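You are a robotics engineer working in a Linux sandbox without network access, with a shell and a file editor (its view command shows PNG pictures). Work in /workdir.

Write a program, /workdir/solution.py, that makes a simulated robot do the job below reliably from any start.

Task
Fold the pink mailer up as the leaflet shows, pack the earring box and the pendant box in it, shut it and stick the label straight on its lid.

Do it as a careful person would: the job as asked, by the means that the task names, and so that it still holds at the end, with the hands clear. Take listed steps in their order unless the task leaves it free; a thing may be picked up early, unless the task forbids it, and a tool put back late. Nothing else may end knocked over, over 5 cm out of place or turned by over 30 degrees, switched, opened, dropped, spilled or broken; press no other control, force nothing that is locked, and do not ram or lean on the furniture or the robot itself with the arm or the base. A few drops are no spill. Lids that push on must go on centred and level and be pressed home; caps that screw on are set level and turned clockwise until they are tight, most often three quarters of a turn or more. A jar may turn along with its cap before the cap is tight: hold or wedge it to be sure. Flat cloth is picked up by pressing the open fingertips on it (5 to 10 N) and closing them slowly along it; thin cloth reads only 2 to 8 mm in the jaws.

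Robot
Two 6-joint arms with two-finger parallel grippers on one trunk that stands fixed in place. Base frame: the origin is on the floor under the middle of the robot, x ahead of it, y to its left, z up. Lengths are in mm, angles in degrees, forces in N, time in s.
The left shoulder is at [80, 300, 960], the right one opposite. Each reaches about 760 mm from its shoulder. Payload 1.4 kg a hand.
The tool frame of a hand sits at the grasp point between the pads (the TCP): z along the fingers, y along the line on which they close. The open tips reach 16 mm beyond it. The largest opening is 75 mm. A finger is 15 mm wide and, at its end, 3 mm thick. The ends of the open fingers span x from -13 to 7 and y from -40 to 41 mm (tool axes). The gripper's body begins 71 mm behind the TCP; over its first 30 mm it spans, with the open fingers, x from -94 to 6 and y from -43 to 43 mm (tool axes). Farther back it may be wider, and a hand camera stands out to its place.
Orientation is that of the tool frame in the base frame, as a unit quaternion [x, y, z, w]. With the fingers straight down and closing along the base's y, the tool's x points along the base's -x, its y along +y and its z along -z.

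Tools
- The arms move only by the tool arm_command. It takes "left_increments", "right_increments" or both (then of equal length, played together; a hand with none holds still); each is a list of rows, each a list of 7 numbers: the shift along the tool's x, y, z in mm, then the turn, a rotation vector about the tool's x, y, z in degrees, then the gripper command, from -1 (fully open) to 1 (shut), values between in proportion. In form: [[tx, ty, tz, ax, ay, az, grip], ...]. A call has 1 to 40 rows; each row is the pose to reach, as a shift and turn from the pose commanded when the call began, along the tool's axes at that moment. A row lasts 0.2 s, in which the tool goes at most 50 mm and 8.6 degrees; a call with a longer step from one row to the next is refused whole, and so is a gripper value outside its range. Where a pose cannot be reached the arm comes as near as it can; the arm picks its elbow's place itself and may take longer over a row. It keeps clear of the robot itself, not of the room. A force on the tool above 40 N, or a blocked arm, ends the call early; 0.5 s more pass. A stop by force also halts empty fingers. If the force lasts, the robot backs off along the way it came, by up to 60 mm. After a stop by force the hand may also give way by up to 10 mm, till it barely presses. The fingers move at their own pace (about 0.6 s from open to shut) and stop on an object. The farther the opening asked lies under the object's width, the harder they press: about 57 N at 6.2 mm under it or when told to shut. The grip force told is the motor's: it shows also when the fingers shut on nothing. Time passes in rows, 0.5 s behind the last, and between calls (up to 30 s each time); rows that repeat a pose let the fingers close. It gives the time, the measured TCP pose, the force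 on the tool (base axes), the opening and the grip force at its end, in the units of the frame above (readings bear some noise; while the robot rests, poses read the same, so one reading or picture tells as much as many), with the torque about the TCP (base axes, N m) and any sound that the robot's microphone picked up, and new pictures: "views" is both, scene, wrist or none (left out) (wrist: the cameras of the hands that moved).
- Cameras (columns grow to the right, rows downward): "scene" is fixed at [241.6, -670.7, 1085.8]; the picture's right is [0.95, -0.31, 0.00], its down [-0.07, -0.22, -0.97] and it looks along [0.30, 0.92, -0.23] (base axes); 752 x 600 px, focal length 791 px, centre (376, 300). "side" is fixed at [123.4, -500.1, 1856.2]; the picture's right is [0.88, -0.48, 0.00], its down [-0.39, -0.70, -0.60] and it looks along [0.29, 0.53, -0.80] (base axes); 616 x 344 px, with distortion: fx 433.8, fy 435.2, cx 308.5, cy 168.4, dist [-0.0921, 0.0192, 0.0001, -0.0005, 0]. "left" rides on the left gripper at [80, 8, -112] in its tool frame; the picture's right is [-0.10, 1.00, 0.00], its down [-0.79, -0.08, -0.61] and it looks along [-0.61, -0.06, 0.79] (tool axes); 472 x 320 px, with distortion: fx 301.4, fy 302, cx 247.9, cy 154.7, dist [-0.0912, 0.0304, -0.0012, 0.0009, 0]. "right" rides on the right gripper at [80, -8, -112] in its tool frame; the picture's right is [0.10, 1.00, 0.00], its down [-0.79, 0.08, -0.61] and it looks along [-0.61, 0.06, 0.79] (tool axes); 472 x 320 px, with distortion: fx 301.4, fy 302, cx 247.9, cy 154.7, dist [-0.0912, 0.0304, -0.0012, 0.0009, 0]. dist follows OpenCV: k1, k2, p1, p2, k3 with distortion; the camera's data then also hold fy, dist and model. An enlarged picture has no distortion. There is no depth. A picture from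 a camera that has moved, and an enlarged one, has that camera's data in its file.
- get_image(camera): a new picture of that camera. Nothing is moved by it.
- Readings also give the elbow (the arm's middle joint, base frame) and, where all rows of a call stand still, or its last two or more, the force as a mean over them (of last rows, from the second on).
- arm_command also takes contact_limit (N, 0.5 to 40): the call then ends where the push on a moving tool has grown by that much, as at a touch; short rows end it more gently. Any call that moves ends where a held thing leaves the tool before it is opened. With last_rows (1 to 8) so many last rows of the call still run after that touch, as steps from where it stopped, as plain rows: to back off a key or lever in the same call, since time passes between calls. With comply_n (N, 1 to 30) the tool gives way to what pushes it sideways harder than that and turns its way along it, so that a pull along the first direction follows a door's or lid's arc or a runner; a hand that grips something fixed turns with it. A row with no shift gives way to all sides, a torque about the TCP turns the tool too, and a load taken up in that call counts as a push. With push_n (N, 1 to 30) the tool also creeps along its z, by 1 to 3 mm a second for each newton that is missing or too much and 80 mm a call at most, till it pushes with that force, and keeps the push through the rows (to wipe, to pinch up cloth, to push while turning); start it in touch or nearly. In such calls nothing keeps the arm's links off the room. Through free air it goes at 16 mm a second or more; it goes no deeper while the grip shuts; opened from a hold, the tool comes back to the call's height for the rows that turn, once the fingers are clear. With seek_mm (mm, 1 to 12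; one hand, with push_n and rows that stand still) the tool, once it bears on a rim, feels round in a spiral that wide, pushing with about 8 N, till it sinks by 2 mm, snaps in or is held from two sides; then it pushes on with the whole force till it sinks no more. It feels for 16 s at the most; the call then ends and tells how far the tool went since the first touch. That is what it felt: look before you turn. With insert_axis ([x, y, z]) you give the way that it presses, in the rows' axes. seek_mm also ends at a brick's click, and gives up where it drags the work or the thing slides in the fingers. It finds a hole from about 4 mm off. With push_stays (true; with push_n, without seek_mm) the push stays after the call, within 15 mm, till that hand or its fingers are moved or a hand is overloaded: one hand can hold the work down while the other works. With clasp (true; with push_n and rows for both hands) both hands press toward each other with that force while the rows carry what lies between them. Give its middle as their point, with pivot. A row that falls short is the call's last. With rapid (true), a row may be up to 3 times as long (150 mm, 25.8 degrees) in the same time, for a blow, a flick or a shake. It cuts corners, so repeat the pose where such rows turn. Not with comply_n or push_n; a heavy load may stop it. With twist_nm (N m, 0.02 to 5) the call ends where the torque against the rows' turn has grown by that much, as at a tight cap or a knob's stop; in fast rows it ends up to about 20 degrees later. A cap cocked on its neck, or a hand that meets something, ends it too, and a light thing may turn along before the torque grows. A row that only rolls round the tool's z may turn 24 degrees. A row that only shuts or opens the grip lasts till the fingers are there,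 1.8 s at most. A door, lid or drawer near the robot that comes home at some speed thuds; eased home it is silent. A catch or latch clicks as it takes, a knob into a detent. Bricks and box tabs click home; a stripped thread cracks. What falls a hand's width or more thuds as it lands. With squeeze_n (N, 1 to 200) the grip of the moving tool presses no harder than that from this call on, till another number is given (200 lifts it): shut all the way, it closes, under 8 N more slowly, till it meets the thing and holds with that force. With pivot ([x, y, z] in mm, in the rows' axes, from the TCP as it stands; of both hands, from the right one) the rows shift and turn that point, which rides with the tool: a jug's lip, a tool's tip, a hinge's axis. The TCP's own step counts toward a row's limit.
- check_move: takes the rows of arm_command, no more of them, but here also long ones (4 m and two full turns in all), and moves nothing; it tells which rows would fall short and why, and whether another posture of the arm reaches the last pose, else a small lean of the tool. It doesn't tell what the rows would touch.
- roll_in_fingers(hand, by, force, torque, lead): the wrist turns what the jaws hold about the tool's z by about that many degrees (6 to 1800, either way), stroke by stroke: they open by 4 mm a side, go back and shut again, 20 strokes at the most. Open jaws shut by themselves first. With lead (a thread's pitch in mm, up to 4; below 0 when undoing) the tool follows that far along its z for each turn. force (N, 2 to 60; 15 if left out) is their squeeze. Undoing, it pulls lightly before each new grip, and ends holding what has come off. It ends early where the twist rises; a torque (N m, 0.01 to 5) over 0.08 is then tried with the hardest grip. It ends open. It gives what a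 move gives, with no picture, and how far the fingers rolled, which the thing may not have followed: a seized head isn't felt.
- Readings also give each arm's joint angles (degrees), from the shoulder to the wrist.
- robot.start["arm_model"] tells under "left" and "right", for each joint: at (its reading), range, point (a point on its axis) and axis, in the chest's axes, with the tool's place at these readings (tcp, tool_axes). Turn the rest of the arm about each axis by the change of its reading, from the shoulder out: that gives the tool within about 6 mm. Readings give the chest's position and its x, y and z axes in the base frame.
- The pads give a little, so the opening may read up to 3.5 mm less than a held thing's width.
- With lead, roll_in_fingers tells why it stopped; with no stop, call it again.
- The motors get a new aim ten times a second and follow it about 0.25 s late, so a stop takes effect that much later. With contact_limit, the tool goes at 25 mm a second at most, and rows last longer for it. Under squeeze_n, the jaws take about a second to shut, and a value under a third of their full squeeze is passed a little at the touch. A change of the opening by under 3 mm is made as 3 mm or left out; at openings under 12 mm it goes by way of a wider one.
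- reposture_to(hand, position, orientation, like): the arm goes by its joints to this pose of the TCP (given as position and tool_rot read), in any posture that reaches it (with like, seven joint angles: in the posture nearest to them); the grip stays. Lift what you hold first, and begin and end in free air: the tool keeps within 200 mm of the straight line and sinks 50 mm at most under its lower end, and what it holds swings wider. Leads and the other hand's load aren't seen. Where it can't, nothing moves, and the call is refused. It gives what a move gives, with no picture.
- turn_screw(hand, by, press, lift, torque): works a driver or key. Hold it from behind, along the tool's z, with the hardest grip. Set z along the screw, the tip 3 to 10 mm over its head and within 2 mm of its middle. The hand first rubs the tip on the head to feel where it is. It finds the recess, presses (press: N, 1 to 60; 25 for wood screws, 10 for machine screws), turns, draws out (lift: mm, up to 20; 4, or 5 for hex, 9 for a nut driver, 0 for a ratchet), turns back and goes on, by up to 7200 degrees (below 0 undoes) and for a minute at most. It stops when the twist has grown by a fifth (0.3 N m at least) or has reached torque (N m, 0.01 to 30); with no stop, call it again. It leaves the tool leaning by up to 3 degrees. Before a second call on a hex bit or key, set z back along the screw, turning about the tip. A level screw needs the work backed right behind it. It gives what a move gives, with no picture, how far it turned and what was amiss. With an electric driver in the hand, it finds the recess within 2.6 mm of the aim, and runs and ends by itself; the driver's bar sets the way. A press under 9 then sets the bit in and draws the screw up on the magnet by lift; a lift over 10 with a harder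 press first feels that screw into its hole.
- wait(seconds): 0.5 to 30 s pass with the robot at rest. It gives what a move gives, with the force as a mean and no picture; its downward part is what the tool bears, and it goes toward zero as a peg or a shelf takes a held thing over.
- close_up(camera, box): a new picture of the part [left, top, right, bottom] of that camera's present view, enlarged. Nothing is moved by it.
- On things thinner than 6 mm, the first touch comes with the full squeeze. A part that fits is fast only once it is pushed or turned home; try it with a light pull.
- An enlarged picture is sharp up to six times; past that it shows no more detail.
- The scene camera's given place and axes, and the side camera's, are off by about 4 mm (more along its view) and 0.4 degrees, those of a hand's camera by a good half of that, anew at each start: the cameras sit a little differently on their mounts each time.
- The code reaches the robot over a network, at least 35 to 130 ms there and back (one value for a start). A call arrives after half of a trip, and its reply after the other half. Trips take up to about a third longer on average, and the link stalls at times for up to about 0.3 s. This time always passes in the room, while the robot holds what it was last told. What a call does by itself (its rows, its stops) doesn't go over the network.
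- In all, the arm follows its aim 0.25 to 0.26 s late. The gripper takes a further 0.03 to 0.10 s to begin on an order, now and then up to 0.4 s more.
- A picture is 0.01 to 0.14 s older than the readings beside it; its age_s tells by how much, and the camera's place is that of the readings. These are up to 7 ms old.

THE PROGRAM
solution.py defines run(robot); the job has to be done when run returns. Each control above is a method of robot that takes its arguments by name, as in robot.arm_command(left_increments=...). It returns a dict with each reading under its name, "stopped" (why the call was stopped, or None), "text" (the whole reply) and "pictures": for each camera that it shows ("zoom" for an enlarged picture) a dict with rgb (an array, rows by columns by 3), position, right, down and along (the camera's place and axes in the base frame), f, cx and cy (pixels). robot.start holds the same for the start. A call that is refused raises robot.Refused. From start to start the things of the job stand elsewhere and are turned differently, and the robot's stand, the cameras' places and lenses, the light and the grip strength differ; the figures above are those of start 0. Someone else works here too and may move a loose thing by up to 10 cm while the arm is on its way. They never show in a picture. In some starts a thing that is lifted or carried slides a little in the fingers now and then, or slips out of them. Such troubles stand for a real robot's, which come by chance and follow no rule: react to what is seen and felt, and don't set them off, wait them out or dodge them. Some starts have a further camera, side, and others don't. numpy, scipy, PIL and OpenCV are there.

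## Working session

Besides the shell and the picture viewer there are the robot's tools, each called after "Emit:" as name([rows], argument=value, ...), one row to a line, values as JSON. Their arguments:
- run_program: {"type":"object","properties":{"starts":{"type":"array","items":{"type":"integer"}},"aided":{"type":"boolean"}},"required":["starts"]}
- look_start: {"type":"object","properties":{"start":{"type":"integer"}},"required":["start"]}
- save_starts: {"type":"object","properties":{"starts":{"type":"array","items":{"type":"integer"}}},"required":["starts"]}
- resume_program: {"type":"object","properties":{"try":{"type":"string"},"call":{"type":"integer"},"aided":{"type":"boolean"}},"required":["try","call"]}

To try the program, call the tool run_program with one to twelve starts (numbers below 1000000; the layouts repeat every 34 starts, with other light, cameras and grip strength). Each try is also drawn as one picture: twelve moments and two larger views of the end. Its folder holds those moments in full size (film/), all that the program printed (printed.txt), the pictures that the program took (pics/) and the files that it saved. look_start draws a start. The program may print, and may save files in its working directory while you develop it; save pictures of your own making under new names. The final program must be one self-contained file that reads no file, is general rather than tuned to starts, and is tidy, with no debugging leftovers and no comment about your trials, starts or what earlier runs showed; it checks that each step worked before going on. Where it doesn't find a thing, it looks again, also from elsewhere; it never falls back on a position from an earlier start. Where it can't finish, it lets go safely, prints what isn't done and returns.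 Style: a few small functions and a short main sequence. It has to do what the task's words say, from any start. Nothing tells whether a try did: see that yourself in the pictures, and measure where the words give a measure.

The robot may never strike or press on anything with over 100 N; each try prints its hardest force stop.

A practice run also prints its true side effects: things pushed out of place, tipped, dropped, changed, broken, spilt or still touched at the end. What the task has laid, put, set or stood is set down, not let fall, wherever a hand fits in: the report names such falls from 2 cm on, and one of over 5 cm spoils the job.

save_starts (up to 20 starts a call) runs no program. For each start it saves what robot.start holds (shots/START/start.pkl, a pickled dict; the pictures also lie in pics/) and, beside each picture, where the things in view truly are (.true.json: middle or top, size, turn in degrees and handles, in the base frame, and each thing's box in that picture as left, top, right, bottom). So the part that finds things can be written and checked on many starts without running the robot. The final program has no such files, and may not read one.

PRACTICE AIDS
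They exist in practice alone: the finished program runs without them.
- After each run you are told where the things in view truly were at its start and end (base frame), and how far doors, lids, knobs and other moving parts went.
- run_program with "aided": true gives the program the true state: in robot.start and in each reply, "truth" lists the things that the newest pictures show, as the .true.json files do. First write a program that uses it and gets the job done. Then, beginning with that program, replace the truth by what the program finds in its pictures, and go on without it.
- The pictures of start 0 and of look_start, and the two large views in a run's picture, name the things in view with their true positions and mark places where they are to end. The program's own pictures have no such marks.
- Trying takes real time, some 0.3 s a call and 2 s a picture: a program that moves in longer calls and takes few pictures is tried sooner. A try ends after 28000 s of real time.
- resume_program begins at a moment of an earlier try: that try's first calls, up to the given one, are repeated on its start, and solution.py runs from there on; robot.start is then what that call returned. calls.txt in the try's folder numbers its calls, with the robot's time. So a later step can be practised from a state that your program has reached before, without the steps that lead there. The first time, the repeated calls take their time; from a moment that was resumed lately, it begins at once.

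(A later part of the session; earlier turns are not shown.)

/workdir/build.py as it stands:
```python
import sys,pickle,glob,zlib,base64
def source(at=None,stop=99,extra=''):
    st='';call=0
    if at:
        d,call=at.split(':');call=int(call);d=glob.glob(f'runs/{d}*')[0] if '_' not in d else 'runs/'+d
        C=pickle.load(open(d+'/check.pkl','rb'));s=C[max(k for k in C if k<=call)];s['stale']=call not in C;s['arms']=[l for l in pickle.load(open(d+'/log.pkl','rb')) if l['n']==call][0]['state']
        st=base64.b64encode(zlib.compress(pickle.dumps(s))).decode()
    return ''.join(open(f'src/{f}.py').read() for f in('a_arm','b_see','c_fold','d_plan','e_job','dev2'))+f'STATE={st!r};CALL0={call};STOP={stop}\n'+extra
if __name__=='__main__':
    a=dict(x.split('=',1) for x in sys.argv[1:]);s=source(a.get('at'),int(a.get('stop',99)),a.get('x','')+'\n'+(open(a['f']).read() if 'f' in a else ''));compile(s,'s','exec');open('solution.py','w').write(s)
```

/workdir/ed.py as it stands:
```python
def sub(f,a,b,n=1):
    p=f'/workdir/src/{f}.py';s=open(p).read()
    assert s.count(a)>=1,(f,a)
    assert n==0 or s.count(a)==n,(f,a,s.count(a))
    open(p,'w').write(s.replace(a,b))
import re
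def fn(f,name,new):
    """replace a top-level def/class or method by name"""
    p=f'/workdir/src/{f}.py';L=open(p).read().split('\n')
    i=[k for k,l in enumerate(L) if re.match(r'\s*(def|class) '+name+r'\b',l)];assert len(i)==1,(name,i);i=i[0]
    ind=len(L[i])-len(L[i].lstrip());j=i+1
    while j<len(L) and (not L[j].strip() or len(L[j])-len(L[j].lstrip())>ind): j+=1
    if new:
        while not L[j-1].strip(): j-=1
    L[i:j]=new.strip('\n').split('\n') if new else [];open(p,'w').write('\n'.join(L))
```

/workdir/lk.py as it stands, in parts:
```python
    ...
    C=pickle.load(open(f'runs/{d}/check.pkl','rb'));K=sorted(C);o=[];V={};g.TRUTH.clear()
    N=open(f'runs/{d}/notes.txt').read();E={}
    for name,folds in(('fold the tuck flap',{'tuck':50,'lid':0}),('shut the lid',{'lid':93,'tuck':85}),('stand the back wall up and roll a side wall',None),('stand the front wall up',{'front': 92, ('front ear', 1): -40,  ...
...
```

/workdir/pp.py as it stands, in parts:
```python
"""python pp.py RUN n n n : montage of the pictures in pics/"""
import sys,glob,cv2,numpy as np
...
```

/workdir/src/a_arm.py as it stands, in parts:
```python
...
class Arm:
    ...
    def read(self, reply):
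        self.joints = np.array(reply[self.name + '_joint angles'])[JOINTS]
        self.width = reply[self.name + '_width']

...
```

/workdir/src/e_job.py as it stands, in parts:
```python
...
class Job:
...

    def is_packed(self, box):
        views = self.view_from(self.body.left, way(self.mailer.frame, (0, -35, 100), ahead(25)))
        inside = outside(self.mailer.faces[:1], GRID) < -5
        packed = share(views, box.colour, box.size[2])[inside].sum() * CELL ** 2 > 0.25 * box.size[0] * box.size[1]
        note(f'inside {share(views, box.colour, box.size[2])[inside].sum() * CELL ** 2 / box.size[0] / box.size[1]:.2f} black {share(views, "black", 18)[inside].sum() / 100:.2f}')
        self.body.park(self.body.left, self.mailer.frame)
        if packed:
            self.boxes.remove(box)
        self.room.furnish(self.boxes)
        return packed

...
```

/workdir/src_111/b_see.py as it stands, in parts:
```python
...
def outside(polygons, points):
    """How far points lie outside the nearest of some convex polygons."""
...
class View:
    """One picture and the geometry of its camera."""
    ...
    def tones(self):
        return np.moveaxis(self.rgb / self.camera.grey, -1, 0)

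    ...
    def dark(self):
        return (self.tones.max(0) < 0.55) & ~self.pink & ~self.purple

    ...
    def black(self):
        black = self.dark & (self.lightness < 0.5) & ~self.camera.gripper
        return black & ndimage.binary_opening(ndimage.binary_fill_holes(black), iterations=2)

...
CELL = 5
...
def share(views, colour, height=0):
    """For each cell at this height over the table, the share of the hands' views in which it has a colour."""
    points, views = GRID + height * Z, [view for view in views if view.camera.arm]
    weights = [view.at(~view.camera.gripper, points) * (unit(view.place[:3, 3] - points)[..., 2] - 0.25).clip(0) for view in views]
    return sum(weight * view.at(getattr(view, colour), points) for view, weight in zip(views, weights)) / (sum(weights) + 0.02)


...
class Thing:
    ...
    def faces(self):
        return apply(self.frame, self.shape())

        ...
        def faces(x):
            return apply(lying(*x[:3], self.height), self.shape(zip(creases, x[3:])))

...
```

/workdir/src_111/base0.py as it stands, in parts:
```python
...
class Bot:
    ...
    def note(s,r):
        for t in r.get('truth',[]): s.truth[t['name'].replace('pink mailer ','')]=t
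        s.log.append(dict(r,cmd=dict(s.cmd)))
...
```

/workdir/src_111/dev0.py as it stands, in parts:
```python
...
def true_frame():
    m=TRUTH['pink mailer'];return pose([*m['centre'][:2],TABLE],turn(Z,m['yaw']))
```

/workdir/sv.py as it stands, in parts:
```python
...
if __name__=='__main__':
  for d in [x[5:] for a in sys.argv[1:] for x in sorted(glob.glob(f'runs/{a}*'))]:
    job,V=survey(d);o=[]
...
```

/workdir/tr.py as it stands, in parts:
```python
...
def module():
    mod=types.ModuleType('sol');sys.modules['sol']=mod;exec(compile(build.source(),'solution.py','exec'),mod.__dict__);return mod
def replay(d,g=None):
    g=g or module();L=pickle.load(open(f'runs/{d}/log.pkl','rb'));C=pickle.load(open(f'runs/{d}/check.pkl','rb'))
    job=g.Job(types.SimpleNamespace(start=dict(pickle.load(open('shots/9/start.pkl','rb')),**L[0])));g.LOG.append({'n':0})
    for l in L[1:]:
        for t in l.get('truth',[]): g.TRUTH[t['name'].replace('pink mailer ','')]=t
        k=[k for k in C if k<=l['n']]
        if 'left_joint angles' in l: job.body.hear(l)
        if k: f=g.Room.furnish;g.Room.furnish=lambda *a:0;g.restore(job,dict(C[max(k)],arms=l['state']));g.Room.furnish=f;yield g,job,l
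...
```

View /workdir/v/a.png

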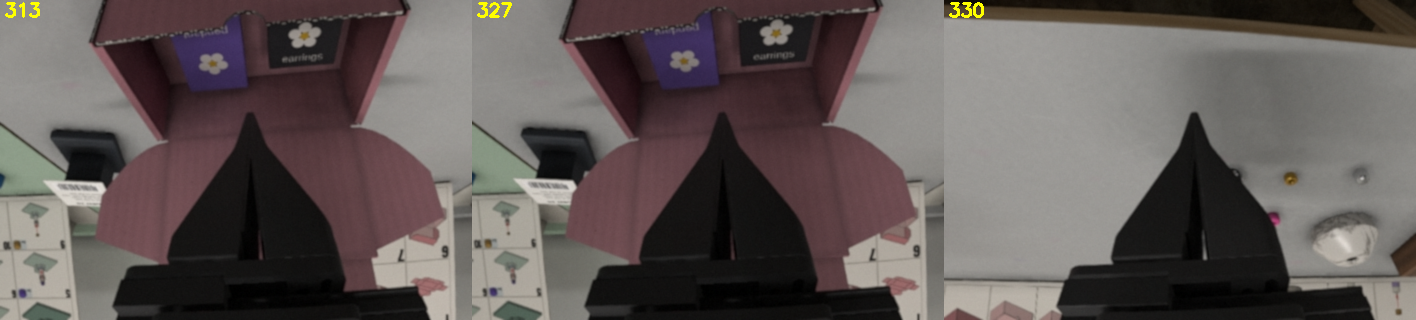

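```bash
cd /workdir && cat > pk.py <<'EOF'
import sys,glob,re,numpy as np,tr
g=tr.module();R={0:[],1:[]}
g.View.neutral=property(lambda s:(s.tones.max(0)<1.3*s.tones.min(0)+0.02))
g.View.notpink=property(lambda s:~s.pink&~s.purple)
for d in [x[5:] for a in sys.argv[1:] for x in sorted(glob.glob(f'runs/{a}*'))]:
    N=[int(x) for x in re.findall(r'(?m)^(\d+) inside',open(f'runs/{d}/notes.txt').read())]
    if len(N)!=2: continue
    for g,job,l in tr.replay(d,g):
        if l['n'] in N:
            V=[g.View(job.cameras[0],l['pictures']['left'])];job.mailer.frame=g.true_frame();inside=g.outside(job.mailer.faces[:1],g.GRID)<-5
            R[N.index(l['n'])].append([g.share(V,c,18)[inside].sum()/100 for c in('black','dark','neutral','notpink','purple')])
for k,v in R.items(): print(k,len(v));print(np.percentile(v,(0,10,50,90,100),axis=0).T.round(2))
EOF
(python pk.py 110 106 > s1.txt 2>&1 &  python pk.py 108 101 > s2.txt 2>&1; wait); cat s1.txt s2.txt
python - <<'EOF'
import cv2,numpy as np
im=cv2.imread('/workdir/runs/111_start204/pics/313_left.png')[...,::-1].astype(float)
for n,(x,y) in dict(box=(278,45),floor=(256,60),wall=(260,95),side=(135,70),table=(50,70)).items(): print(n,im[y-2:y+3,x-2:x+3].mean((0,1)).round())
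EOF
```

```text
0 22
[[0.   0.   0.   0.   0.01]
 [0.04 0.06 0.1  0.15 0.16]
 [0.22 0.3  0.32 0.36 0.4 ]
 [0.17 0.23 0.27 0.32 0.41]
 [0.93 0.96 0.99 1.04 1.05]]
1 22
[[0.37 0.43 0.56 0.61 0.64]
 [0.64 0.67 0.81 0.91 0.93]
 [1.04 1.09 1.17 1.28 1.32]
 [0.99 1.02 1.12 1.22 1.27]
 [0.94 0.95 0.99 1.04 1.06]]
0 21
[[0.   0.   0.   0.01 0.01]
 [0.03 0.07 0.1  0.14 0.18]
 [0.26 0.29 0.32 0.36 0.38]
 [0.18 0.26 0.29 0.31 0.36]
 [0.93 0.96 1.01 1.06 1.11]]
1 21
[[0.45 0.46 0.56 0.64 0.65]
 [0.72 0.77 0.83 0.87 0.9 ]
 [1.1  1.15 1.21 1.25 1.29]
 [1.02 1.1  1.14 1.18 1.22]
 [0.94 0.95 1.02 1.07 1.13]]
box [29. 27. 29.]
floor [75. 52. 55.]
wall [66. 43. 46.]
side [44. 22. 27.]
table [144. 142. 139.]
```

```bash
cd /workdir && python - <<'EOF'
from ed import *
sub('e_job','''    def is_packed(self, box):
''','''    def is_packed(self, box):
        """Black hardly stands out in the mailer's shade, so there any dark patch counts for it."""
''')
sub('e_job','''        packed = share(views, box.colour, box.size[2])[inside].sum() * CELL ** 2 > 0.25 * box.size[0] * box.size[1]
        note(f'inside {share(views, box.colour, box.size[2])[inside].sum() * CELL ** 2 / box.size[0] / box.size[1]:.2f} black {share(views, "black", 18)[inside].sum() / 100:.2f}')
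''','''        area = share(views, 'dark' if box.colour == 'black' else box.colour, box.size[2])[inside].sum() * CELL ** 2
        packed = area > 0.36 * box.size[0] * box.size[1]
        note(f'inside {area / box.size[0] / box.size[1]:.2f}')
''')
EOF
python - <<'EOF'
import cv2,numpy as np,sys
sys.path.insert(0,'/workdir')
import tr,types
g=tr.module()
for n in (294,313):
    v=g.View.__new__(g.View);v.rgb=cv2.GaussianBlur(np.float32(cv2.imread(f'/workdir/runs/111_start204/pics/{n}_left.png')[...,::-1]),(0,0),0.8);v.camera=types.SimpleNamespace(grey=np.array([144,142,139.]),gripper=np.zeros((320,472),bool))
    print(n,v.dark[20:70,265:345].mean(),v.black[20:70,265:345].mean())
EOF
python build.py x="TRIES=5"
```

```text
294 0.0 0.0
313 0.6465 0.0
```

Emit:
run_program(starts=[212,213,214,215,216,217,218,219,220,221,222,223], aided=true)

```text
start 212: the program ran to its end; ended at 966 s after 382 calls; force stops 0; side effects: none; picture: runs/112_start212/film.png
truly, at the start (base frame, mm): pink mailer middle [508.0, 132.0, 741.0], turned -155.0 degrees; earring box middle [479.0, 405.0, 749.0], turned 82.0 degrees; pink mailer inside top [509.0, 128.0, 742.0], turned -155.0 degrees; pendant box middle [368.0, 385.0, 749.0], turned -69.0 degrees; label middle [323.0, -62.0, 802.0], turned -106.0 degrees; label stand middle [325.0, -62.0, 771.0], turned -106.0 degrees; pink mailer right inner wall middle [353.0, 58.0, 741.0], turned to -0.0 degrees (shut 90.0, open 0.0); pink mailer right front ear middle [383.0, 160.0, 741.0], turned to -0.0 degrees (shut 90.0, open 0.0); pink mailer right wall top middle [380.0, 71.0, 741.0], turned to -0.0 degrees (shut 90.0, open 0.0); pink mailer right outer wall middle [408.0, 85.0, 741.0], turned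 to -0.0 degrees (shut 90.0, open 0.0); pink mailer front wall middle [473.0, 204.0, 741.0], turned to 0.0 degrees (shut 90.0, open 0.0); pink mailer right back ear middle [451.0, 18.0, 741.0], turned to 0.0 degrees (shut 90.0, open 0.0); pink mailer right lid wing middle [492.0, -53.0, 741.0], turned to 0.0 degrees (shut 90.0, open 0.0); daisy clay bead middle [385.0, 470.0, 748.0], turned -90.0 degrees; pink mailer left front ear middle [565.0, 246.0, 741.0], turned to -0.0 degrees (shut 90.0, open 0.0); white clay bead middle [455.0, 470.0, 745.0], turned -90.0 degrees
truly, at the end (base frame, mm): pink mailer middle [381.0, 81.0, 741.0], turned -80.0 degrees; earring box middle [373.0, 119.0, 751.0], turned 12.0 degrees; pendant box middle [391.0, 53.0, 751.0], turned -82.0 degrees; label middle [386.0, 60.0, 798.0], turned -80.0 degrees; label stand middle [325.0, -62.0, 771.0], turned -106.0 degrees; pink mailer left wall top middle [368.0, 159.0, 799.0], turned to 88.4 degrees (shut 90.0, open 0.0); pink mailer right wall top middle [395.0, 3.0, 799.0], turned to 88.5 degrees (shut 90.0, open 0.0); pink mailer right front ear middle [366.0, -1.0, 769.0], turned to 89.4 degrees (shut 90.0, open 0.0); pink mailer left outer wall middle [367.0, 161.0, 770.0], turned to 89.5 degrees (shut 90.0, open 0.0); pink mailer left front ear middle [339.0, 153.0, 769.0], turned to 89.4 degrees (shut 90.0, open 0.0); pink mailer left inner wall middle [368.0, 156.0, 771.0], turned to 90.9 degrees (shut 90.0, open 0.0); pink mailer left lid wing middle [369.0, 152.0, 775.0], turned to 90.9 degrees (shut 90.0, open 0.0); pink mailer right outer wall middle [395.0, 1.0, 770.0], turned to 89.5 degrees (shut 90.0, open 0.0); daisy clay bead middle [385.0, 470.0, 748.0], turned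 -90.0 degrees; pink mailer right lid wing middle [394.0, 10.0, 775.0], turned to 90.8 degrees (shut 90.0, open 0.0); pink mailer right inner wall middle [394.0, 6.0, 771.0], turned to 90.8 degrees (shut 90.0, open 0.0)
truly, parts that move: pink mailer right inner wall turns from 90 (shut) to 0 (open) degrees: -0 at the start, -0 to 104.7 on the way, 90.8 at the end; pink mailer right front ear turns from 90 (shut) to 0 (open) degrees: -0 at the start, -75.9 to 172.1 on the way, 89.4 at the end; pink mailer right wall top turns from 90 (shut) to 0 (open) degrees: -0 at the start, -0 to 100.8 on the way, 88.5 at the end; pink mailer right outer wall turns from 90 (shut) to 0 (open) degrees: -0 at the start, -0.1 to 89.7 on the way, 89.5 at the end; pink mailer front wall turns from 90 (shut) to 0 (open) degrees: 0 at the start, 0 to 166.2 on the way, 89.4 at the end; pink mailer right back ear turns from 90 (shut) to 0 (open) degrees: 0 at the start, 0 to 172 on the way, 89.5 at the end; pink mailer right lid wing turns from 90 (shut) to 0 (open) degrees: 0 at the start, 0 to 172 on the way, 90.8 at the end; pink mailer left front ear turns from 90 (shut) to 0 (open) degrees: -0 at the start, -75.9 to 172.1 on the way, 89.4 at the end
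382 DONE

start 213: the program ran to its end; ended at 929 s after 360 calls; force stops 0; side effects: none; picture: runs/112_start213/film.png
truly, at the start (base frame, mm): pink mailer middle [398.0, 17.0, 741.0], turned -76.0 degrees; earring box middle [448.0, 272.0, 749.0], turned 8.0 degrees; pink mailer inside top [402.0, 18.0, 742.0], turned -76.0 degrees; pendant box middle [369.0, 354.0, 749.0], turned 118.0 degrees; label middle [578.0, -218.0, 802.0], turned -81.0 degrees; pink mailer left inner wall middle [355.0, 183.0, 741.0], turned to -0.0 degrees (shut 90.0, open 0.0); pink mailer right front ear middle [347.0, -100.0, 741.0], turned to -0.0 degrees (shut 90.0, open 0.0); pink mailer left wall top middle [363.0, 154.0, 741.0], turned to -0.0 degrees (shut 90.0, open 0.0); pink mailer left outer wall middle [370.0, 123.0, 741.0], turned to -0.0 degrees (shut 90.0, open 0.0); pink mailer left front ear middle [297.0, 95.0, 741.0], turned to -0.0 degrees (shut 90.0, open 0.0); pink mailer front wall middle [321.0, -3.0, 741.0], turned to 0.0 degrees (shut 90.0, open 0.0); pink mailer right outer wall middle [426.0, -90.0, 741.0], turned to -0.0 degrees (shut 90.0, open 0.0); pink mailer left back ear middle [449.0, 134.0, 741.0], turned to 0.0 degrees (shut 90.0, open 0.0); pink mailer right wall top middle [433.0, -120.0, 741.0], turned to -0.0 degrees (shut 90.0, open 0.0); pink mailer right inner wall middle [441.0, -149.0, 741.0], turned to -0.0 degrees (shut 90.0, open 0.0); pink mailer left lid wing middle [529.0, 148.0, 741.0], turned to 0.0 degrees (shut 90.0, open 0.0)
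truly, at the end (base frame, mm): pink mailer middle [403.0, -16.0, 741.0], turned -80.0 degrees; earring box middle [398.0, 23.0, 751.0], turned -80.0 degrees; pink mailer inside top [407.0, -15.0, 742.0], turned -80.0 degrees; pendant box middle [408.0, -44.0, 751.0], turned 99.0 degrees; label middle [411.0, -40.0, 798.0], turned -78.0 degrees; pink mailer left wall top middle [389.0, 61.0, 799.0], turned to 88.8 degrees (shut 90.0, open 0.0); pink mailer right wall top middle [417.0, -94.0, 799.0], turned to 88.6 degrees (shut 90.0, open 0.0); pink mailer right front ear middle [388.0, -99.0, 769.0], turned to 89.4 degrees (shut 90.0, open 0.0); pink mailer left front ear middle [360.0, 56.0, 769.0], turned to 89.4 degrees (shut 90.0, open 0.0); pink mailer left outer wall middle [388.0, 64.0, 770.0], turned to 89.5 degrees (shut 90.0, open 0.0); pink mailer left inner wall middle [389.0, 59.0, 771.0], turned to 90.5 degrees (shut 90.0, open 0.0); pink mailer left lid wing middle [390.0, 55.0, 775.0], turned to 90.4 degrees (shut 90.0, open 0.0); pink mailer right outer wall middle [417.0, -96.0, 770.0], turned to 89.5 degrees (shut 90.0, open 0.0); pink mailer right lid wing middle [416.0, -88.0, 775.0], turned to 89.0 degrees (shut 90.0, open 0.0); pink mailer right inner wall middle [416.0, -91.0, 771.0], turned to 90.7 degrees (shut 90.0, open 0.0); pink mailer left back ear middle [417.0, 66.0, 768.0], turned to 89.5 degrees (shut 90.0, open 0.0)
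truly, parts that move: pink mailer left inner wall turns from 90 (shut) to 0 (open) degrees: -0 at the start, -0 to 105.2 on the way, 90.5 at the end; pink mailer right front ear turns from 90 (shut) to 0 (open) degrees: -0 at the start, -78.5 to 172.1 on the way, 89.4 at the end; pink mailer left wall top turns from 90 (shut) to 0 (open) degrees: -0 at the start, -0 to 100.9 on the way, 88.8 at the end; pink mailer left outer wall turns from 90 (shut) to 0 (open) degrees: -0 at the start, -2 to 90.4 on the way, 89.5 at the end; pink mailer left front ear turns from 90 (shut) to 0 (open) degrees: -0 at the start, -78.5 to 172.1 on the way, 89.4 at the end; pink mailer front wall turns from 90 (shut) to 0 (open) degrees: 0 at the start, 0 to 163.9 on the way, 89.4 at the end; pink mailer right outer wall turns from 90 (shut) to 0 (open) degrees: -0 at the start, -0 to 89.7 on the way, 89.5 at the end; pink mailer left back ear turns from 90 (shut) to 0 (open) degrees: 0 at the start, -1.4 to 172 on the way, 89.5 at the end
360 DONE

start 214: the program ran to its end; ended at 991 s after 386 calls; force stops 0; side effects: none; picture: runs/112_start214/film.png
truly, at the start (base frame, mm): pink mailer middle [488.0, -50.0, 741.0], turned 144.0 degrees; earring box middle [450.0, 231.0, 749.0], turned 81.0 degrees; pink mailer inside top [485.0, -54.0, 742.0], turned 144.0 degrees; pendant box middle [584.0, 174.0, 749.0], turned -149.0 degrees; label middle [454.0, -340.0, 802.0], turned -111.0 degrees; pink mailer lid middle [394.0, -179.0, 741.0], turned to -0.0 degrees (shut 90.0, open 0.0); pink mailer right lid wing middle [318.0, -125.0, 741.0], turned to 0.0 degrees (shut 90.0, open 0.0); pink mailer tuck flap middle [350.0, -240.0, 741.0], turned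 to -0.0 degrees (shut 90.0, open 0.0); pink mailer back wall middle [441.0, -115.0, 741.0], turned to -0.0 degrees (shut 90.0, open 0.0); pink mailer right back ear middle [360.0, -55.0, 741.0], turned to 0.0 degrees (shut 90.0, open 0.0); pink mailer left lid wing middle [470.0, -235.0, 741.0], turned to 0.0 degrees (shut 90.0, open 0.0); pink mailer left back ear middle [523.0, -173.0, 741.0], turned to 0.0 degrees (shut 90.0, open 0.0); label stand middle [456.0, -340.0, 771.0], turned -111.0 degrees; pink mailer right outer wall middle [399.0, 14.0, 741.0], turned to -0.0 degrees (shut 90.0, open 0.0); pink mailer right wall top middle [373.0, 33.0, 741.0], turned to -0.0 degrees (shut 90.0, open 0.0); pink mailer right inner wall middle [348.0, 50.0, 741.0], turned to -0.0 degrees (shut 90.0, open 0.0)
truly, at the end (base frame, mm): pink mailer middle [424.0, -8.0, 741.0], turned -79.0 degrees; pink mailer inside top [428.0, -8.0, 742.0], turned -79.0 degrees; pendant box middle [427.0, -35.0, 751.0], turned -81.0 degrees; label middle [431.0, -31.0, 798.0], turned -79.0 degrees; daisy clay bead middle [435.0, 320.0, 748.0], turned -90.0 degrees; label stand middle [456.0, -340.0, 771.0], turned -111.0 degrees; pink mailer left wall top middle [409.0, 69.0, 799.0], turned to 88.2 degrees (shut 90.0, open 0.0); pink mailer right wall top middle [440.0, -86.0, 799.0], turned to 88.3 degrees (shut 90.0, open 0.0); pink mailer left outer wall middle [409.0, 71.0, 770.0], turned to 89.5 degrees (shut 90.0, open 0.0); pink mailer right front ear middle [411.0, -91.0, 769.0], turned to 89.4 degrees (shut 90.0, open 0.0); pink mailer left front ear middle [381.0, 63.0, 769.0], turned to 89.4 degrees (shut 90.0, open 0.0); pink mailer left inner wall middle [410.0, 66.0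, 771.0], turned to 91.1 degrees (shut 90.0, open 0.0); pink mailer left lid wing middle [411.0, 62.0, 775.0], turned to 90.7 degrees (shut 90.0, open 0.0); pink mailer left back ear middle [437.0, 74.0, 768.0], turned to 89.5 degrees (shut 90.0, open 0.0); pink mailer right outer wall middle [440.0, -88.0, 770.0], turned to 89.5 degrees (shut 90.0, open 0.0); pink mailer right lid wing middle [438.0, -80.0, 775.0], turned to 89.0 degrees (shut 90.0, open 0.0)
truly, parts that move: pink mailer lid turns from 90 (shut) to 0 (open) degrees: -0 at the start, -35.4 to 91.5 on the way, 91.5 at the end; pink mailer right lid wing turns from 90 (shut) to 0 (open) degrees: 0 at the start, 0 to 172 on the way, 89 at the end; pink mailer tuck flap turns from 90 (shut) to 0 (open) degrees: -0 at the start, -0.3 to 126.3 on the way, 88.1 at the end; pink mailer back wall turns from 90 (shut) to 0 (open) degrees: -0 at the start, -1.4 to 92 on the way, 90.9 at the end; pink mailer right back ear turns from 90 (shut) to 0 (open) degrees: 0 at the start, -1.4 to 172 on the way, 89.5 at the end; pink mailer left lid wing turns from 90 (shut) to 0 (open) degrees: 0 at the start, -0.6 to 172 on the way, 90.7 at the end; pink mailer left back ear turns from 90 (shut) to 0 (open) degrees: 0 at the start, 0 to 172 on the way, 89.5 at the end; pink mailer right outer wall turns from 90 (shut) to 0 (open) degrees: -0 at the start, -0.3 to 89.7 on the way, 89.5 at the end
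386 DONE

start 215: the program ran to its end; ended at 985 s after 381 calls; force stops 0; side effects: none; picture: runs/112_start215/film.png
truly, at the start (base frame, mm): pink mailer middle [320.0, 170.0, 741.0], turned -108.0 degrees; earring box middle [328.0, 339.0, 751.0], turned 101.0 degrees; pink mailer inside top [324.0, 169.0, 742.0], turned -108.0 degrees; pendant box middle [524.0, 206.0, 751.0], turned 105.0 degrees; label middle [464.0, -223.0, 802.0], turned -109.0 degrees; pink mailer right inner wall middle [268.0, 6.0, 741.0], turned to -0.0 degrees (shut 90.0, open 0.0); pink mailer right wall top middle [277.0, 36.0, 741.0], turned to -0.0 degrees (shut 90.0, open 0.0); pink mailer right outer wall middle [287.0, 65.0, 741.0], turned to -0.0 degrees (shut 90.0, open 0.0); pink mailer right back ear middle [364.0, 51.0, 741.0], turned to 0.0 degrees (shut 90.0, open 0.0); pink mailer right front ear middle [215.0, 98.0, 741.0], turned to -0.0 degrees (shut 90.0, open 0.0); pink mailer left outer wall middle [353.0, 275.0, 741.0], turned to -0.0 degrees (shut 90.0, open 0.0); pink mailer left front ear middle [276.0, 290.0, 741.0], turned to -0.0 degrees (shut 90.0, open 0.0); pink mailer left wall top middle [363.0, 305.0, 741.0], turned to -0.0 degrees (shut 90.0, open 0.0); pink mailer front wall middle [244.0, 194.0, 741.0], turned to 0.0 degrees (shut 90.0, open 0.0); pink mailer right lid wing middle [444.0, 32.0, 741.0], turned to 0.0 degrees (shut 90.0, open 0.0); pink mailer left inner wall middle [372.0, 334.0, 741.0], turned to -0.0 degrees (shut 90.0, open 0.0)
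truly, at the end (base frame, mm): pink mailer middle [369.0, 92.0, 741.0], turned -82.0 degrees; earring box middle [369.0, 128.0, 751.0], turned 6.0 degrees; pink mailer inside top [373.0, 93.0, 742.0], turned -82.0 degrees; pendant box middle [375.0, 61.0, 751.0], turned 95.0 degrees; label middle [371.0, 65.0, 799.0], turned -84.0 degrees; daisy clay bead middle [335.0, 420.0, 748.0], turned -90.0 degrees; pink mailer left wall top middle [359.0, 170.0, 799.0], turned to 87.7 degrees (shut 90.0, open 0.0); white clay bead middle [405.0, 420.0, 745.0], turned -90.0 degrees; pink mailer right wall top middle [380.0, 14.0, 799.0], turned to 89.7 degrees (shut 90.0, open 0.0); pink mailer right front ear middle [351.0, 10.0, 769.0], turned to 89.5 degrees (shut 90.0, open 0.0); pink mailer left outer wall middle [359.0, 173.0, 770.0], turned to 89.5 degrees (shut 90.0, open 0.0); pink mailer left front ear middle [330.0, 166.0, 769.0], turned to 89.5 degrees (shut 90.0, open 0.0); pink mailer left inner wall middle [359.0, 167.0, 771.0], turned to 91.5 degrees (shut 90.0, open 0.0); pink mailer left lid wing middle [360.0, 164.0, 775.0], turned to 90.8 degrees (shut 90.0, open 0.0); brass spacer bead middle [335.0, 480.0, 744.0], turned -90.0 degrees; pink mailer right outer wall middle [380.0, 12.0, 770.0], turned to 89.5 degrees (shut 90.0, open 0.0)
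truly, parts that move: pink mailer right inner wall turns from 90 (shut) to 0 (open) degrees: -0 at the start, -0 to 102.9 on the way, 89.5 at the end; pink mailer right wall top turns from 90 (shut) to 0 (open) degrees: -0 at the start, -0 to 100.2 on the way, 89.7 at the end; pink mailer right outer wall turns from 90 (shut) to 0 (open) degrees: -0 at the start, -0.1 to 89.7 on the way, 89.5 at the end; pink mailer right back ear turns from 90 (shut) to 0 (open) degrees: 0 at the start, 0 to 172 on the way, 89.5 at the end; pink mailer right front ear turns from 90 (shut) to 0 (open) degrees: -0 at the start, -77.2 to 172.1 on the way, 89.5 at the end; pink mailer left outer wall turns from 90 (shut) to 0 (open) degrees: -0 at the start, -0.1 to 90.3 on the way, 89.5 at the end; pink mailer left front ear turns from 90 (shut) to 0 (open) degrees: -0 at the start, -77.2 to 172.1 on the way, 89.5 at the end; pink mailer left wall top turns from 90 (shut) to 0 (open) degrees: -0 at the start, -0 to 100.6 on the way, 87.7 at the end
381 DONE

start 216: the program ran to its end; ended at 1021 s after 391 calls; force stops 0; side effects: none; picture: runs/112_start216/film.png
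truly, at the start (base frame, mm): pink mailer middle [510.0, -37.0, 741.0], turned 47.0 degrees; earring box middle [449.0, 308.0, 749.0], turned 57.0 degrees; pink mailer inside top [507.0, -34.0, 742.0], turned 47.0 degrees; pendant box middle [620.0, 282.0, 749.0], turned -176.0 degrees; label middle [596.0, -252.0, 802.0], turned -85.0 degrees; pink mailer tuck flap middle [338.0, 122.0, 741.0], turned to -0.0 degrees (shut 90.0, open 0.0); pink mailer lid middle [394.0, 71.0, 741.0], turned to -0.0 degrees (shut 90.0, open 0.0); pink mailer left lid wing middle [329.0, 3.0, 741.0], turned to 0.0 degrees (shut 90.0, open 0.0); pink mailer right lid wing middle [457.0, 141.0, 741.0], turned to 0.0 degrees (shut 90.0, open 0.0); pink mailer left back ear middle [385.0, -58.0, 741.0], turned to 0.0 degrees (shut 90.0, open 0.0); pink mailer left inner wall middle [394.0, -163.0, 741.0], turned to -0.0 degrees (shut 90.0, open 0.0); pink mailer left wall top middle [415.0, -141.0, 741.0], turned to -0.0 degrees (shut 90.0, open 0.0); pink mailer back wall middle [452.0, 18.0, 741.0], turned to -0.0 degrees (shut 90.0, open 0.0); pink mailer left outer wall middle [436.0, -118.0, 741.0], turned to -0.0 degrees (shut 90.0, open 0.0); pink mailer right back ear middle [521.0, 90.0, 741.0], turned to 0.0 degrees (shut 90.0, open 0.0); daisy clay bead middle [435.0, 370.0, 748.0], turned -90.0 degrees
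truly, at the end (base frame, mm): pink mailer middle [422.0, -15.0, 741.0], turned -81.0 degrees; earring box middle [416.0, 22.0, 751.0], turned 99.0 degrees; pink mailer inside top [426.0, -14.0, 742.0], turned -81.0 degrees; pendant box middle [426.0, -44.0, 751.0], turned -81.0 degrees; label middle [429.0, -41.0, 798.0], turned -81.0 degrees; pink mailer left wall top middle [409.0, 63.0, 799.0], turned to 87.9 degrees (shut 90.0, open 0.0); pink mailer right wall top middle [434.0, -93.0, 799.0], turned to 89.1 degrees (shut 90.0, open 0.0); pink mailer left front ear middle [380.0, 58.0, 769.0], turned to 89.4 degrees (shut 90.0, open 0.0); pink mailer left outer wall middle [409.0, 65.0, 770.0], turned to 89.5 degrees (shut 90.0, open 0.0); pink mailer right front ear middle [405.0, -97.0, 769.0], turned to 89.4 degrees (shut 90.0, open 0.0); pink mailer left inner wall middle [410.0, 60.0, 771.0], turned to 91.4 degrees (shut 90.0, open 0.0); pink mailer left lid wing middle [410.0, 56.0, 775.0], turned to 90.8 degrees (shut 90.0, open 0.0); pink mailer left back ear middle [437.0, 67.0, 768.0], turned to 89.5 degrees (shut 90.0, open 0.0); pink mailer right outer wall middle [435.0, -95.0, 770.0], turned to 89.5 degrees (shut 90.0, open 0.0); daisy clay bead middle [435.0, 370.0, 748.0], turned -90.0 degrees; pink mailer right lid wing middle [433.0, -87.0, 775.0], turned to 89.0 degrees (shut 90.0, open 0.0)
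truly, parts that move: pink mailer tuck flap turns from 90 (shut) to 0 (open) degrees: -0 at the start, -0 to 128.2 on the way, 88.2 at the end; pink mailer lid turns from 90 (shut) to 0 (open) degrees: -0 at the start, -35 to 91.4 on the way, 91.4 at the end; pink mailer left lid wing turns from 90 (shut) to 0 (open) degrees: 0 at the start, 0 to 172.1 on the way, 90.8 at the end; pink mailer right lid wing turns from 90 (shut) to 0 (open) degrees: 0 at the start, 0 to 172.1 on the way, 89 at the end; pink mailer left back ear turns from 90 (shut) to 0 (open) degrees: 0 at the start, -0.9 to 172 on the way, 89.5 at the end; pink mailer left inner wall turns from 90 (shut) to 0 (open) degrees: -0 at the start, -0 to 103.8 on the way, 91.4 at the end; pink mailer left wall top turns from 90 (shut) to 0 (open) degrees: -0 at the start, -0 to 99.1 on the way, 87.9 at the end; pink mailer back wall turns from 90 (shut) to 0 (open) degrees: -0 at the start, -1.1 to 91.7 on the way, 91 at the end
391 DONE

start 217: the program ran to its end; ended at 945 s after 371 calls; force stops 0; side effects: none; picture: runs/112_start217/film.png
truly, at the start (base frame, mm): pink mailer middle [394.0, -25.0, 741.0], turned -111.0 degrees; earring box middle [460.0, 312.0, 749.0], turned 126.0 degrees; pink mailer inside top [397.0, -27.0, 742.0], turned -111.0 degrees; pendant box middle [605.0, 249.0, 749.0], turned -171.0 degrees; label middle [367.0, -281.0, 802.0], turned -91.0 degrees; pink mailer right front ear middle [284.0, -91.0, 741.0], turned to -0.0 degrees (shut 90.0, open 0.0); pink mailer left front ear middle [357.0, 97.0, 741.0], turned to -0.0 degrees (shut 90.0, open 0.0); pink mailer right outer wall middle [354.0, -128.0, 741.0], turned to -0.0 degrees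 (shut 90.0, open 0.0); pink mailer right wall top middle [343.0, -157.0, 741.0], turned to -0.0 degrees (shut 90.0, open 0.0); pink mailer front wall middle [319.0, 3.0, 741.0], turned to 0.0 degrees (shut 90.0, open 0.0); pink mailer right inner wall middle [332.0, -186.0, 741.0], turned to -0.0 degrees (shut 90.0, open 0.0); pink mailer left wall top middle [445.0, 107.0, 741.0], turned to -0.0 degrees (shut 90.0, open 0.0); pink mailer left outer wall middle [433.0, 77.0, 741.0], turned to -0.0 degrees (shut 90.0, open 0.0); pink mailer left inner wall middle [456.0, 135.0, 741.0], turned to -0.0 degrees (shut 90.0, open 0.0); pink mailer right back ear middle [431.0, -147.0, 741.0], turned to 0.0 degrees (shut 90.0, open 0.0); label stand middle [369.0, -281.0, 771.0], turned -91.0 degrees
truly, at the end (base frame, mm): pink mailer middle [400.0, 71.0, 741.0], turned -100.0 degrees; earring box middle [403.0, 107.0, 751.0], turned 171.0 degrees; pink mailer inside top [403.0, 70.0, 742.0], turned -100.0 degrees; pendant box middle [392.0, 43.0, 751.0], turned -103.0 degrees; label middle [392.0, 49.0, 798.0], turned -99.0 degrees; daisy clay bead middle [385.0, 370.0, 748.0], turned -90.0 degrees; label stand middle [369.0, -281.0, 771.0], turned -91.0 degrees; pink mailer right wall top middle [387.0, -7.0, 799.0], turned to 89.1 degrees (shut 90.0, open 0.0); brass spacer bead middle [385.0, 430.0, 744.0], turned -90.0 degrees; pink mailer left wall top middle [413.0, 148.0, 799.0], turned to 87.5 degrees (shut 90.0, open 0.0); white clay bead middle [455.0, 370.0, 745.0], turned -90.0 degrees; pink mailer left front ear middle [384.0, 153.0, 769.0], turned to 89.5 degrees (shut 90.0, open 0.0); pink mailer right front ear middle [358.0, -2.0, 769.0], turned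 to 89.4 degrees (shut 90.0, open 0.0); pink mailer right outer wall middle [386.0, -9.0, 770.0], turned to 89.5 degrees (shut 90.0, open 0.0); pink mailer right inner wall middle [387.0, -4.0, 771.0], turned to 90.1 degrees (shut 90.0, open 0.0); pink mailer right lid wing middle [388.0, -1.0, 775.0], turned to 90.7 degrees (shut 90.0, open 0.0)
truly, parts that move: pink mailer right front ear turns from 90 (shut) to 0 (open) degrees: -0 at the start, -77.2 to 172.1 on the way, 89.4 at the end; pink mailer left front ear turns from 90 (shut) to 0 (open) degrees: -0 at the start, -77.2 to 172.1 on the way, 89.5 at the end; pink mailer right outer wall turns from 90 (shut) to 0 (open) degrees: -0 at the start, -0.5 to 89.7 on the way, 89.5 at the end; pink mailer right wall top turns from 90 (shut) to 0 (open) degrees: -0 at the start, -0 to 100.5 on the way, 89.1 at the end; pink mailer front wall turns from 90 (shut) to 0 (open) degrees: 0 at the start, 0 to 163.4 on the way, 89.4 at the end; pink mailer right inner wall turns from 90 (shut) to 0 (open) degrees: -0 at the start, -0 to 105.5 on the way, 90.1 at the end; pink mailer left wall top turns from 90 (shut) to 0 (open) degrees: -0 at the start, -0.1 to 100.2 on the way, 87.5 at the end; pink mailer left outer wall turns from 90 (shut) to 0 (open) degrees: -0 at the start, -0 to 90.3 on the way, 89.5 at the end
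371 DONE

start 218: the program ran to its end; ended at 918 s after 355 calls; force stops 0; side effects: none; picture: runs/112_start218/film.png
truly, at the start (base frame, mm): pink mailer middle [488.0, -34.0, 741.0], turned -51.0 degrees; earring box middle [376.0, 245.0, 749.0], turned 154.0 degrees; pink mailer inside top [491.0, -32.0, 742.0], turned -51.0 degrees; pendant box middle [479.0, 231.0, 749.0], turned 94.0 degrees; label middle [584.0, -318.0, 802.0], turned -128.0 degrees; pink mailer front wall middle [427.0, -85.0, 741.0], turned to 0.0 degrees (shut 90.0, open 0.0); pink mailer left front ear middle [364.0, -6.0, 741.0], turned to -0.0 degrees (shut 90.0, open 0.0); pink mailer right front ear middle [492.0, -162.0, 741.0], turned to -0.0 degrees (shut 90.0, open 0.0); pen finial middle [425.0, 450.0, 747.0], turned -90.0 degrees; pink mailer left outer wall middle [418.0, 51.0, 741.0], turned to -0.0 degrees (shut 90.0, open 0.0); pink mailer left wall top middle [398.0, 75.0, 741.0], turned to -0.0 degrees (shut 90.0, open 0.0); brass spacer bead middle [425.0, 540.0, 744.0], turned -90.0 degrees; brass spacer bead middle [435.0, 380.0, 744.0], turned -90.0 degrees; pink mailer left inner wall middle [379.0, 99.0, 741.0], turned to -0.0 degrees (shut 90.0, open 0.0); pink mailer right outer wall middle [558.0, -119.0, 741.0], turned to -0.0 degrees (shut 90.0, open 0.0); daisy clay bead middle [435.0, 320.0, 748.0], turned -90.0 degrees
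truly, at the end (base frame, mm): pink mailer middle [411.0, 26.0, 741.0], turned -97.0 degrees; earring box middle [416.0, 63.0, 751.0], turned -97.0 degrees; pink mailer inside top [415.0, 25.0, 742.0], turned -97.0 degrees; pendant box middle [409.0, -9.0, 751.0], turned 78.0 degrees; label middle [407.0, 3.0, 798.0], turned -97.0 degrees; daisy clay bead middle [435.0, 320.0, 748.0], turned -90.0 degrees; pink mailer right wall top middle [401.0, -53.0, 799.0], turned to 89.0 degrees (shut 90.0, open 0.0); pink mailer left wall top middle [421.0, 104.0, 799.0], turned to 90.4 degrees (shut 90.0, open 0.0); pink mailer left front ear middle [392.0, 107.0, 769.0], turned to 89.4 degrees (shut 90.0, open 0.0); pink mailer right front ear middle [372.0, -49.0, 769.0], turned to 89.4 degrees (shut 90.0, open 0.0); pink mailer right outer wall middle [400.0, -55.0, 770.0], turned to 89.5 degrees (shut 90.0, open 0.0); brass spacer bead middle [435.0, 380.0, 744.0], turned -90.0 degrees; pink mailer right inner wall middle [401.0, -50.0, 771.0], turned to 90.3 degrees (shut 90.0, open 0.0); pink mailer right lid wing middle [401.0, -46.0, 775.0], turned to 90.8 degrees (shut 90.0, open 0.0); pink mailer left outer wall middle [421.0, 106.0, 770.0], turned to 89.5 degrees (shut 90.0, open 0.0); pink mailer left lid wing middle [420.0, 98.0, 775.0], turned to 89.0 degrees (shut 90.0, open 0.0)
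truly, parts that move: pink mailer front wall turns from 90 (shut) to 0 (open) degrees: 0 at the start, 0 to 163.4 on the way, 89.3 at the end; pink mailer left front ear turns from 90 (shut) to 0 (open) degrees: -0 at the start, -77.1 to 172.1 on the way, 89.4 at the end; pink mailer right front ear turns from 90 (shut) to 0 (open) degrees: -0 at the start, -77.1 to 172.1 on the way, 89.4 at the end; pink mailer left outer wall turns from 90 (shut) to 0 (open) degrees: -0 at the start, -0.2 to 90.4 on the way, 89.5 at the end; pink mailer left wall top turns from 90 (shut) to 0 (open) degrees: -0 at the start, -0 to 103.1 on the way, 90.4 at the end; pink mailer left inner wall turns from 90 (shut) to 0 (open) degrees: -0 at the start, -0 to 105 on the way, 88.8 at the end; pink mailer right outer wall turns from 90 (shut) to 0 (open) degrees: -0 at the start, -0 to 89.6 on the way, 89.5 at the end; pink mailer left back ear turns from 90 (shut) to 0 (open) degrees: 0 at the start, -0.5 to 172 on the way, 89.5 at the end
355 DONE

start 219: the program ran to its end; ended at 893 s after 352 calls; force stops 0; side effects: none; picture: runs/112_start219/film.png
truly, at the start (base frame, mm): pink mailer middle [452.0, 169.0, 741.0], turned -106.0 degrees; earring box middle [316.0, 375.0, 749.0], turned 5.0 degrees; pink mailer inside top [456.0, 168.0, 742.0], turned -106.0 degrees; pendant box middle [411.0, 347.0, 750.0], turned 61.0 degrees; label middle [505.0, -232.0, 802.0], turned -98.0 degrees; pink mailer left front ear middle [404.0, 286.0, 741.0], turned to -0.0 degrees (shut 90.0, open 0.0); daisy clay bead middle [385.0, 420.0, 748.0], turned -90.0 degrees; pink mailer right front ear middle [350.0, 93.0, 741.0], turned to 0.0 degrees (shut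 90.0, open 0.0); pink mailer front wall middle [376.0, 190.0, 741.0], turned to 0.0 degrees (shut 90.0, open 0.0); pink mailer right inner wall middle [406.0, 3.0, 741.0], turned to 0.0 degrees (shut 90.0, open 0.0); pink mailer left outer wall middle [482.0, 275.0, 741.0], turned to -0.0 degrees (shut 90.0, open 0.0); pink mailer left wall top middle [490.0, 305.0, 741.0], turned to 0.0 degrees (shut 90.0, open 0.0); white clay bead middle [455.0, 420.0, 745.0], turned -90.0 degrees; pink mailer left inner wall middle [498.0, 334.0, 741.0], turned to 0.0 degrees (shut 90.0, open 0.0); pink mailer right wall top middle [415.0, 32.0, 741.0], turned to 0.0 degrees (shut 90.0, open 0.0); brass spacer bead middle [385.0, 480.0, 744.0], turned -90.0 degrees
truly, at the end (base frame, mm): pink mailer middle [384.0, 24.0, 741.0], turned -90.0 degrees; earring box middle [380.0, 61.0, 751.0], turned -90.0 degrees; pink mailer inside top [388.0, 24.0, 742.0], turned -90.0 degrees; pendant box middle [382.0, -3.0, 751.0], turned 90.0 degrees; label middle [380.0, -2.0, 798.0], turned -91.0 degrees; pink mailer right wall top middle [384.0, -55.0, 799.0], turned to 88.3 degrees (shut 90.0, open 0.0); pink mailer left wall top middle [385.0, 103.0, 799.0], turned to 88.9 degrees (shut 90.0, open 0.0); pink mailer right front ear middle [355.0, -54.0, 769.0], turned to 89.4 degrees (shut 90.0, open 0.0); pink mailer left front ear middle [356.0, 103.0, 769.0], turned to 89.4 degrees (shut 90.0, open 0.0); pink mailer right outer wall middle [384.0, -57.0, 770.0], turned to 89.5 degrees (shut 90.0, open 0.0); pink mailer left outer wall middle [385.0, 105.0, 770.0], turned to 89.5 degrees (shut 90.0, open 0.0); pink mailer right inner wall middle [384.0, -52.0, 771.0], turned to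 91.0 degrees (shut 90.0, open 0.0); pink mailer right lid wing middle [384.0, -48.0, 775.0], turned to 90.7 degrees (shut 90.0, open 0.0); pink mailer left lid wing middle [385.0, 97.0, 775.0], turned to 89.0 degrees (shut 90.0, open 0.0); pink mailer left inner wall middle [385.0, 100.0, 771.0], turned to 90.3 degrees (shut 90.0, open 0.0); black clay slug middle [385.0, -370.0, 747.0], turned -90.0 degrees
truly, parts that move: pink mailer left front ear turns from 90 (shut) to 0 (open) degrees: -0 at the start, -77.2 to 172.1 on the way, 89.4 at the end; pink mailer right front ear turns from 90 (shut) to 0 (open) degrees: 0 at the start, -77.2 to 172.1 on the way, 89.4 at the end; pink mailer front wall turns from 90 (shut) to 0 (open) degrees: 0 at the start, 0 to 163.5 on the way, 89.4 at the end; pink mailer right inner wall turns from 90 (shut) to 0 (open) degrees: 0 at the start, 0 to 104.6 on the way, 91 at the end; pink mailer left outer wall turns from 90 (shut) to 0 (open) degrees: -0 at the start, -0 to 90.4 on the way, 89.5 at the end; pink mailer left wall top turns from 90 (shut) to 0 (open) degrees: 0 at the start, 0 to 100.2 on the way, 88.9 at the end; pink mailer left inner wall turns from 90 (shut) to 0 (open) degrees: 0 at the start, 0 to 105.2 on the way, 90.3 at the end; pink mailer right wall top turns from 90 (shut) to 0 (open) degrees: 0 at the start, 0 to 100.8 on the way, 88.3 at the end
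352 DONE

start 220: the program ran to its end; ended at 1101 s after 420 calls; force stops 0; side effects: none; picture: runs/112_start220/film.png
truly, at the start (base frame, mm): pink mailer middle [325.0, -59.0, 741.0], turned -91.0 degrees; earring box middle [264.0, 232.0, 749.0], turned -43.0 degrees; pink mailer inside top [329.0, -59.0, 742.0], turned -91.0 degrees; pendant box middle [484.0, 196.0, 749.0], turned -83.0 degrees; label middle [462.0, -241.0, 802.0], turned -122.0 degrees; pink mailer right outer wall middle [324.0, -169.0, 741.0], turned to -0.0 degrees (shut 90.0, open 0.0); pink mailer right wall top middle [323.0, -200.0, 741.0], turned to -0.0 degrees (shut 90.0, open 0.0); pink mailer right front ear middle [246.0, -158.0, 741.0], turned to -0.0 degrees (shut 90.0, open 0.0); pink mailer right back ear middle [402.0, -161.0, 741.0], turned to 0.0 degrees (shut 90.0, open 0.0); pink mailer front wall middle [246.0, -58.0, 741.0], turned to 0.0 degrees (shut 90.0, open 0.0); pink mailer right inner wall middle [323.0, -231.0, 741.0], turned to -0.0 degrees (shut 90.0, open 0.0); pink mailer back wall middle [405.0, -60.0, 741.0], turned to -0.0 degrees (shut 90.0, open 0.0); pink mailer left inner wall middle [328.0, 113.0, 741.0], turned to -0.0 degrees (shut 90.0, open 0.0); pink mailer left wall top middle [327.0, 82.0, 741.0], turned to -0.0 degrees (shut 90.0, open 0.0); pink mailer left outer wall middle [327.0, 51.0, 741.0], turned to -0.0 degrees (shut 90.0, open 0.0); pink mailer left front ear middle [248.0, 43.0, 741.0], turned to -0.0 degrees (shut 90.0, open 0.0)
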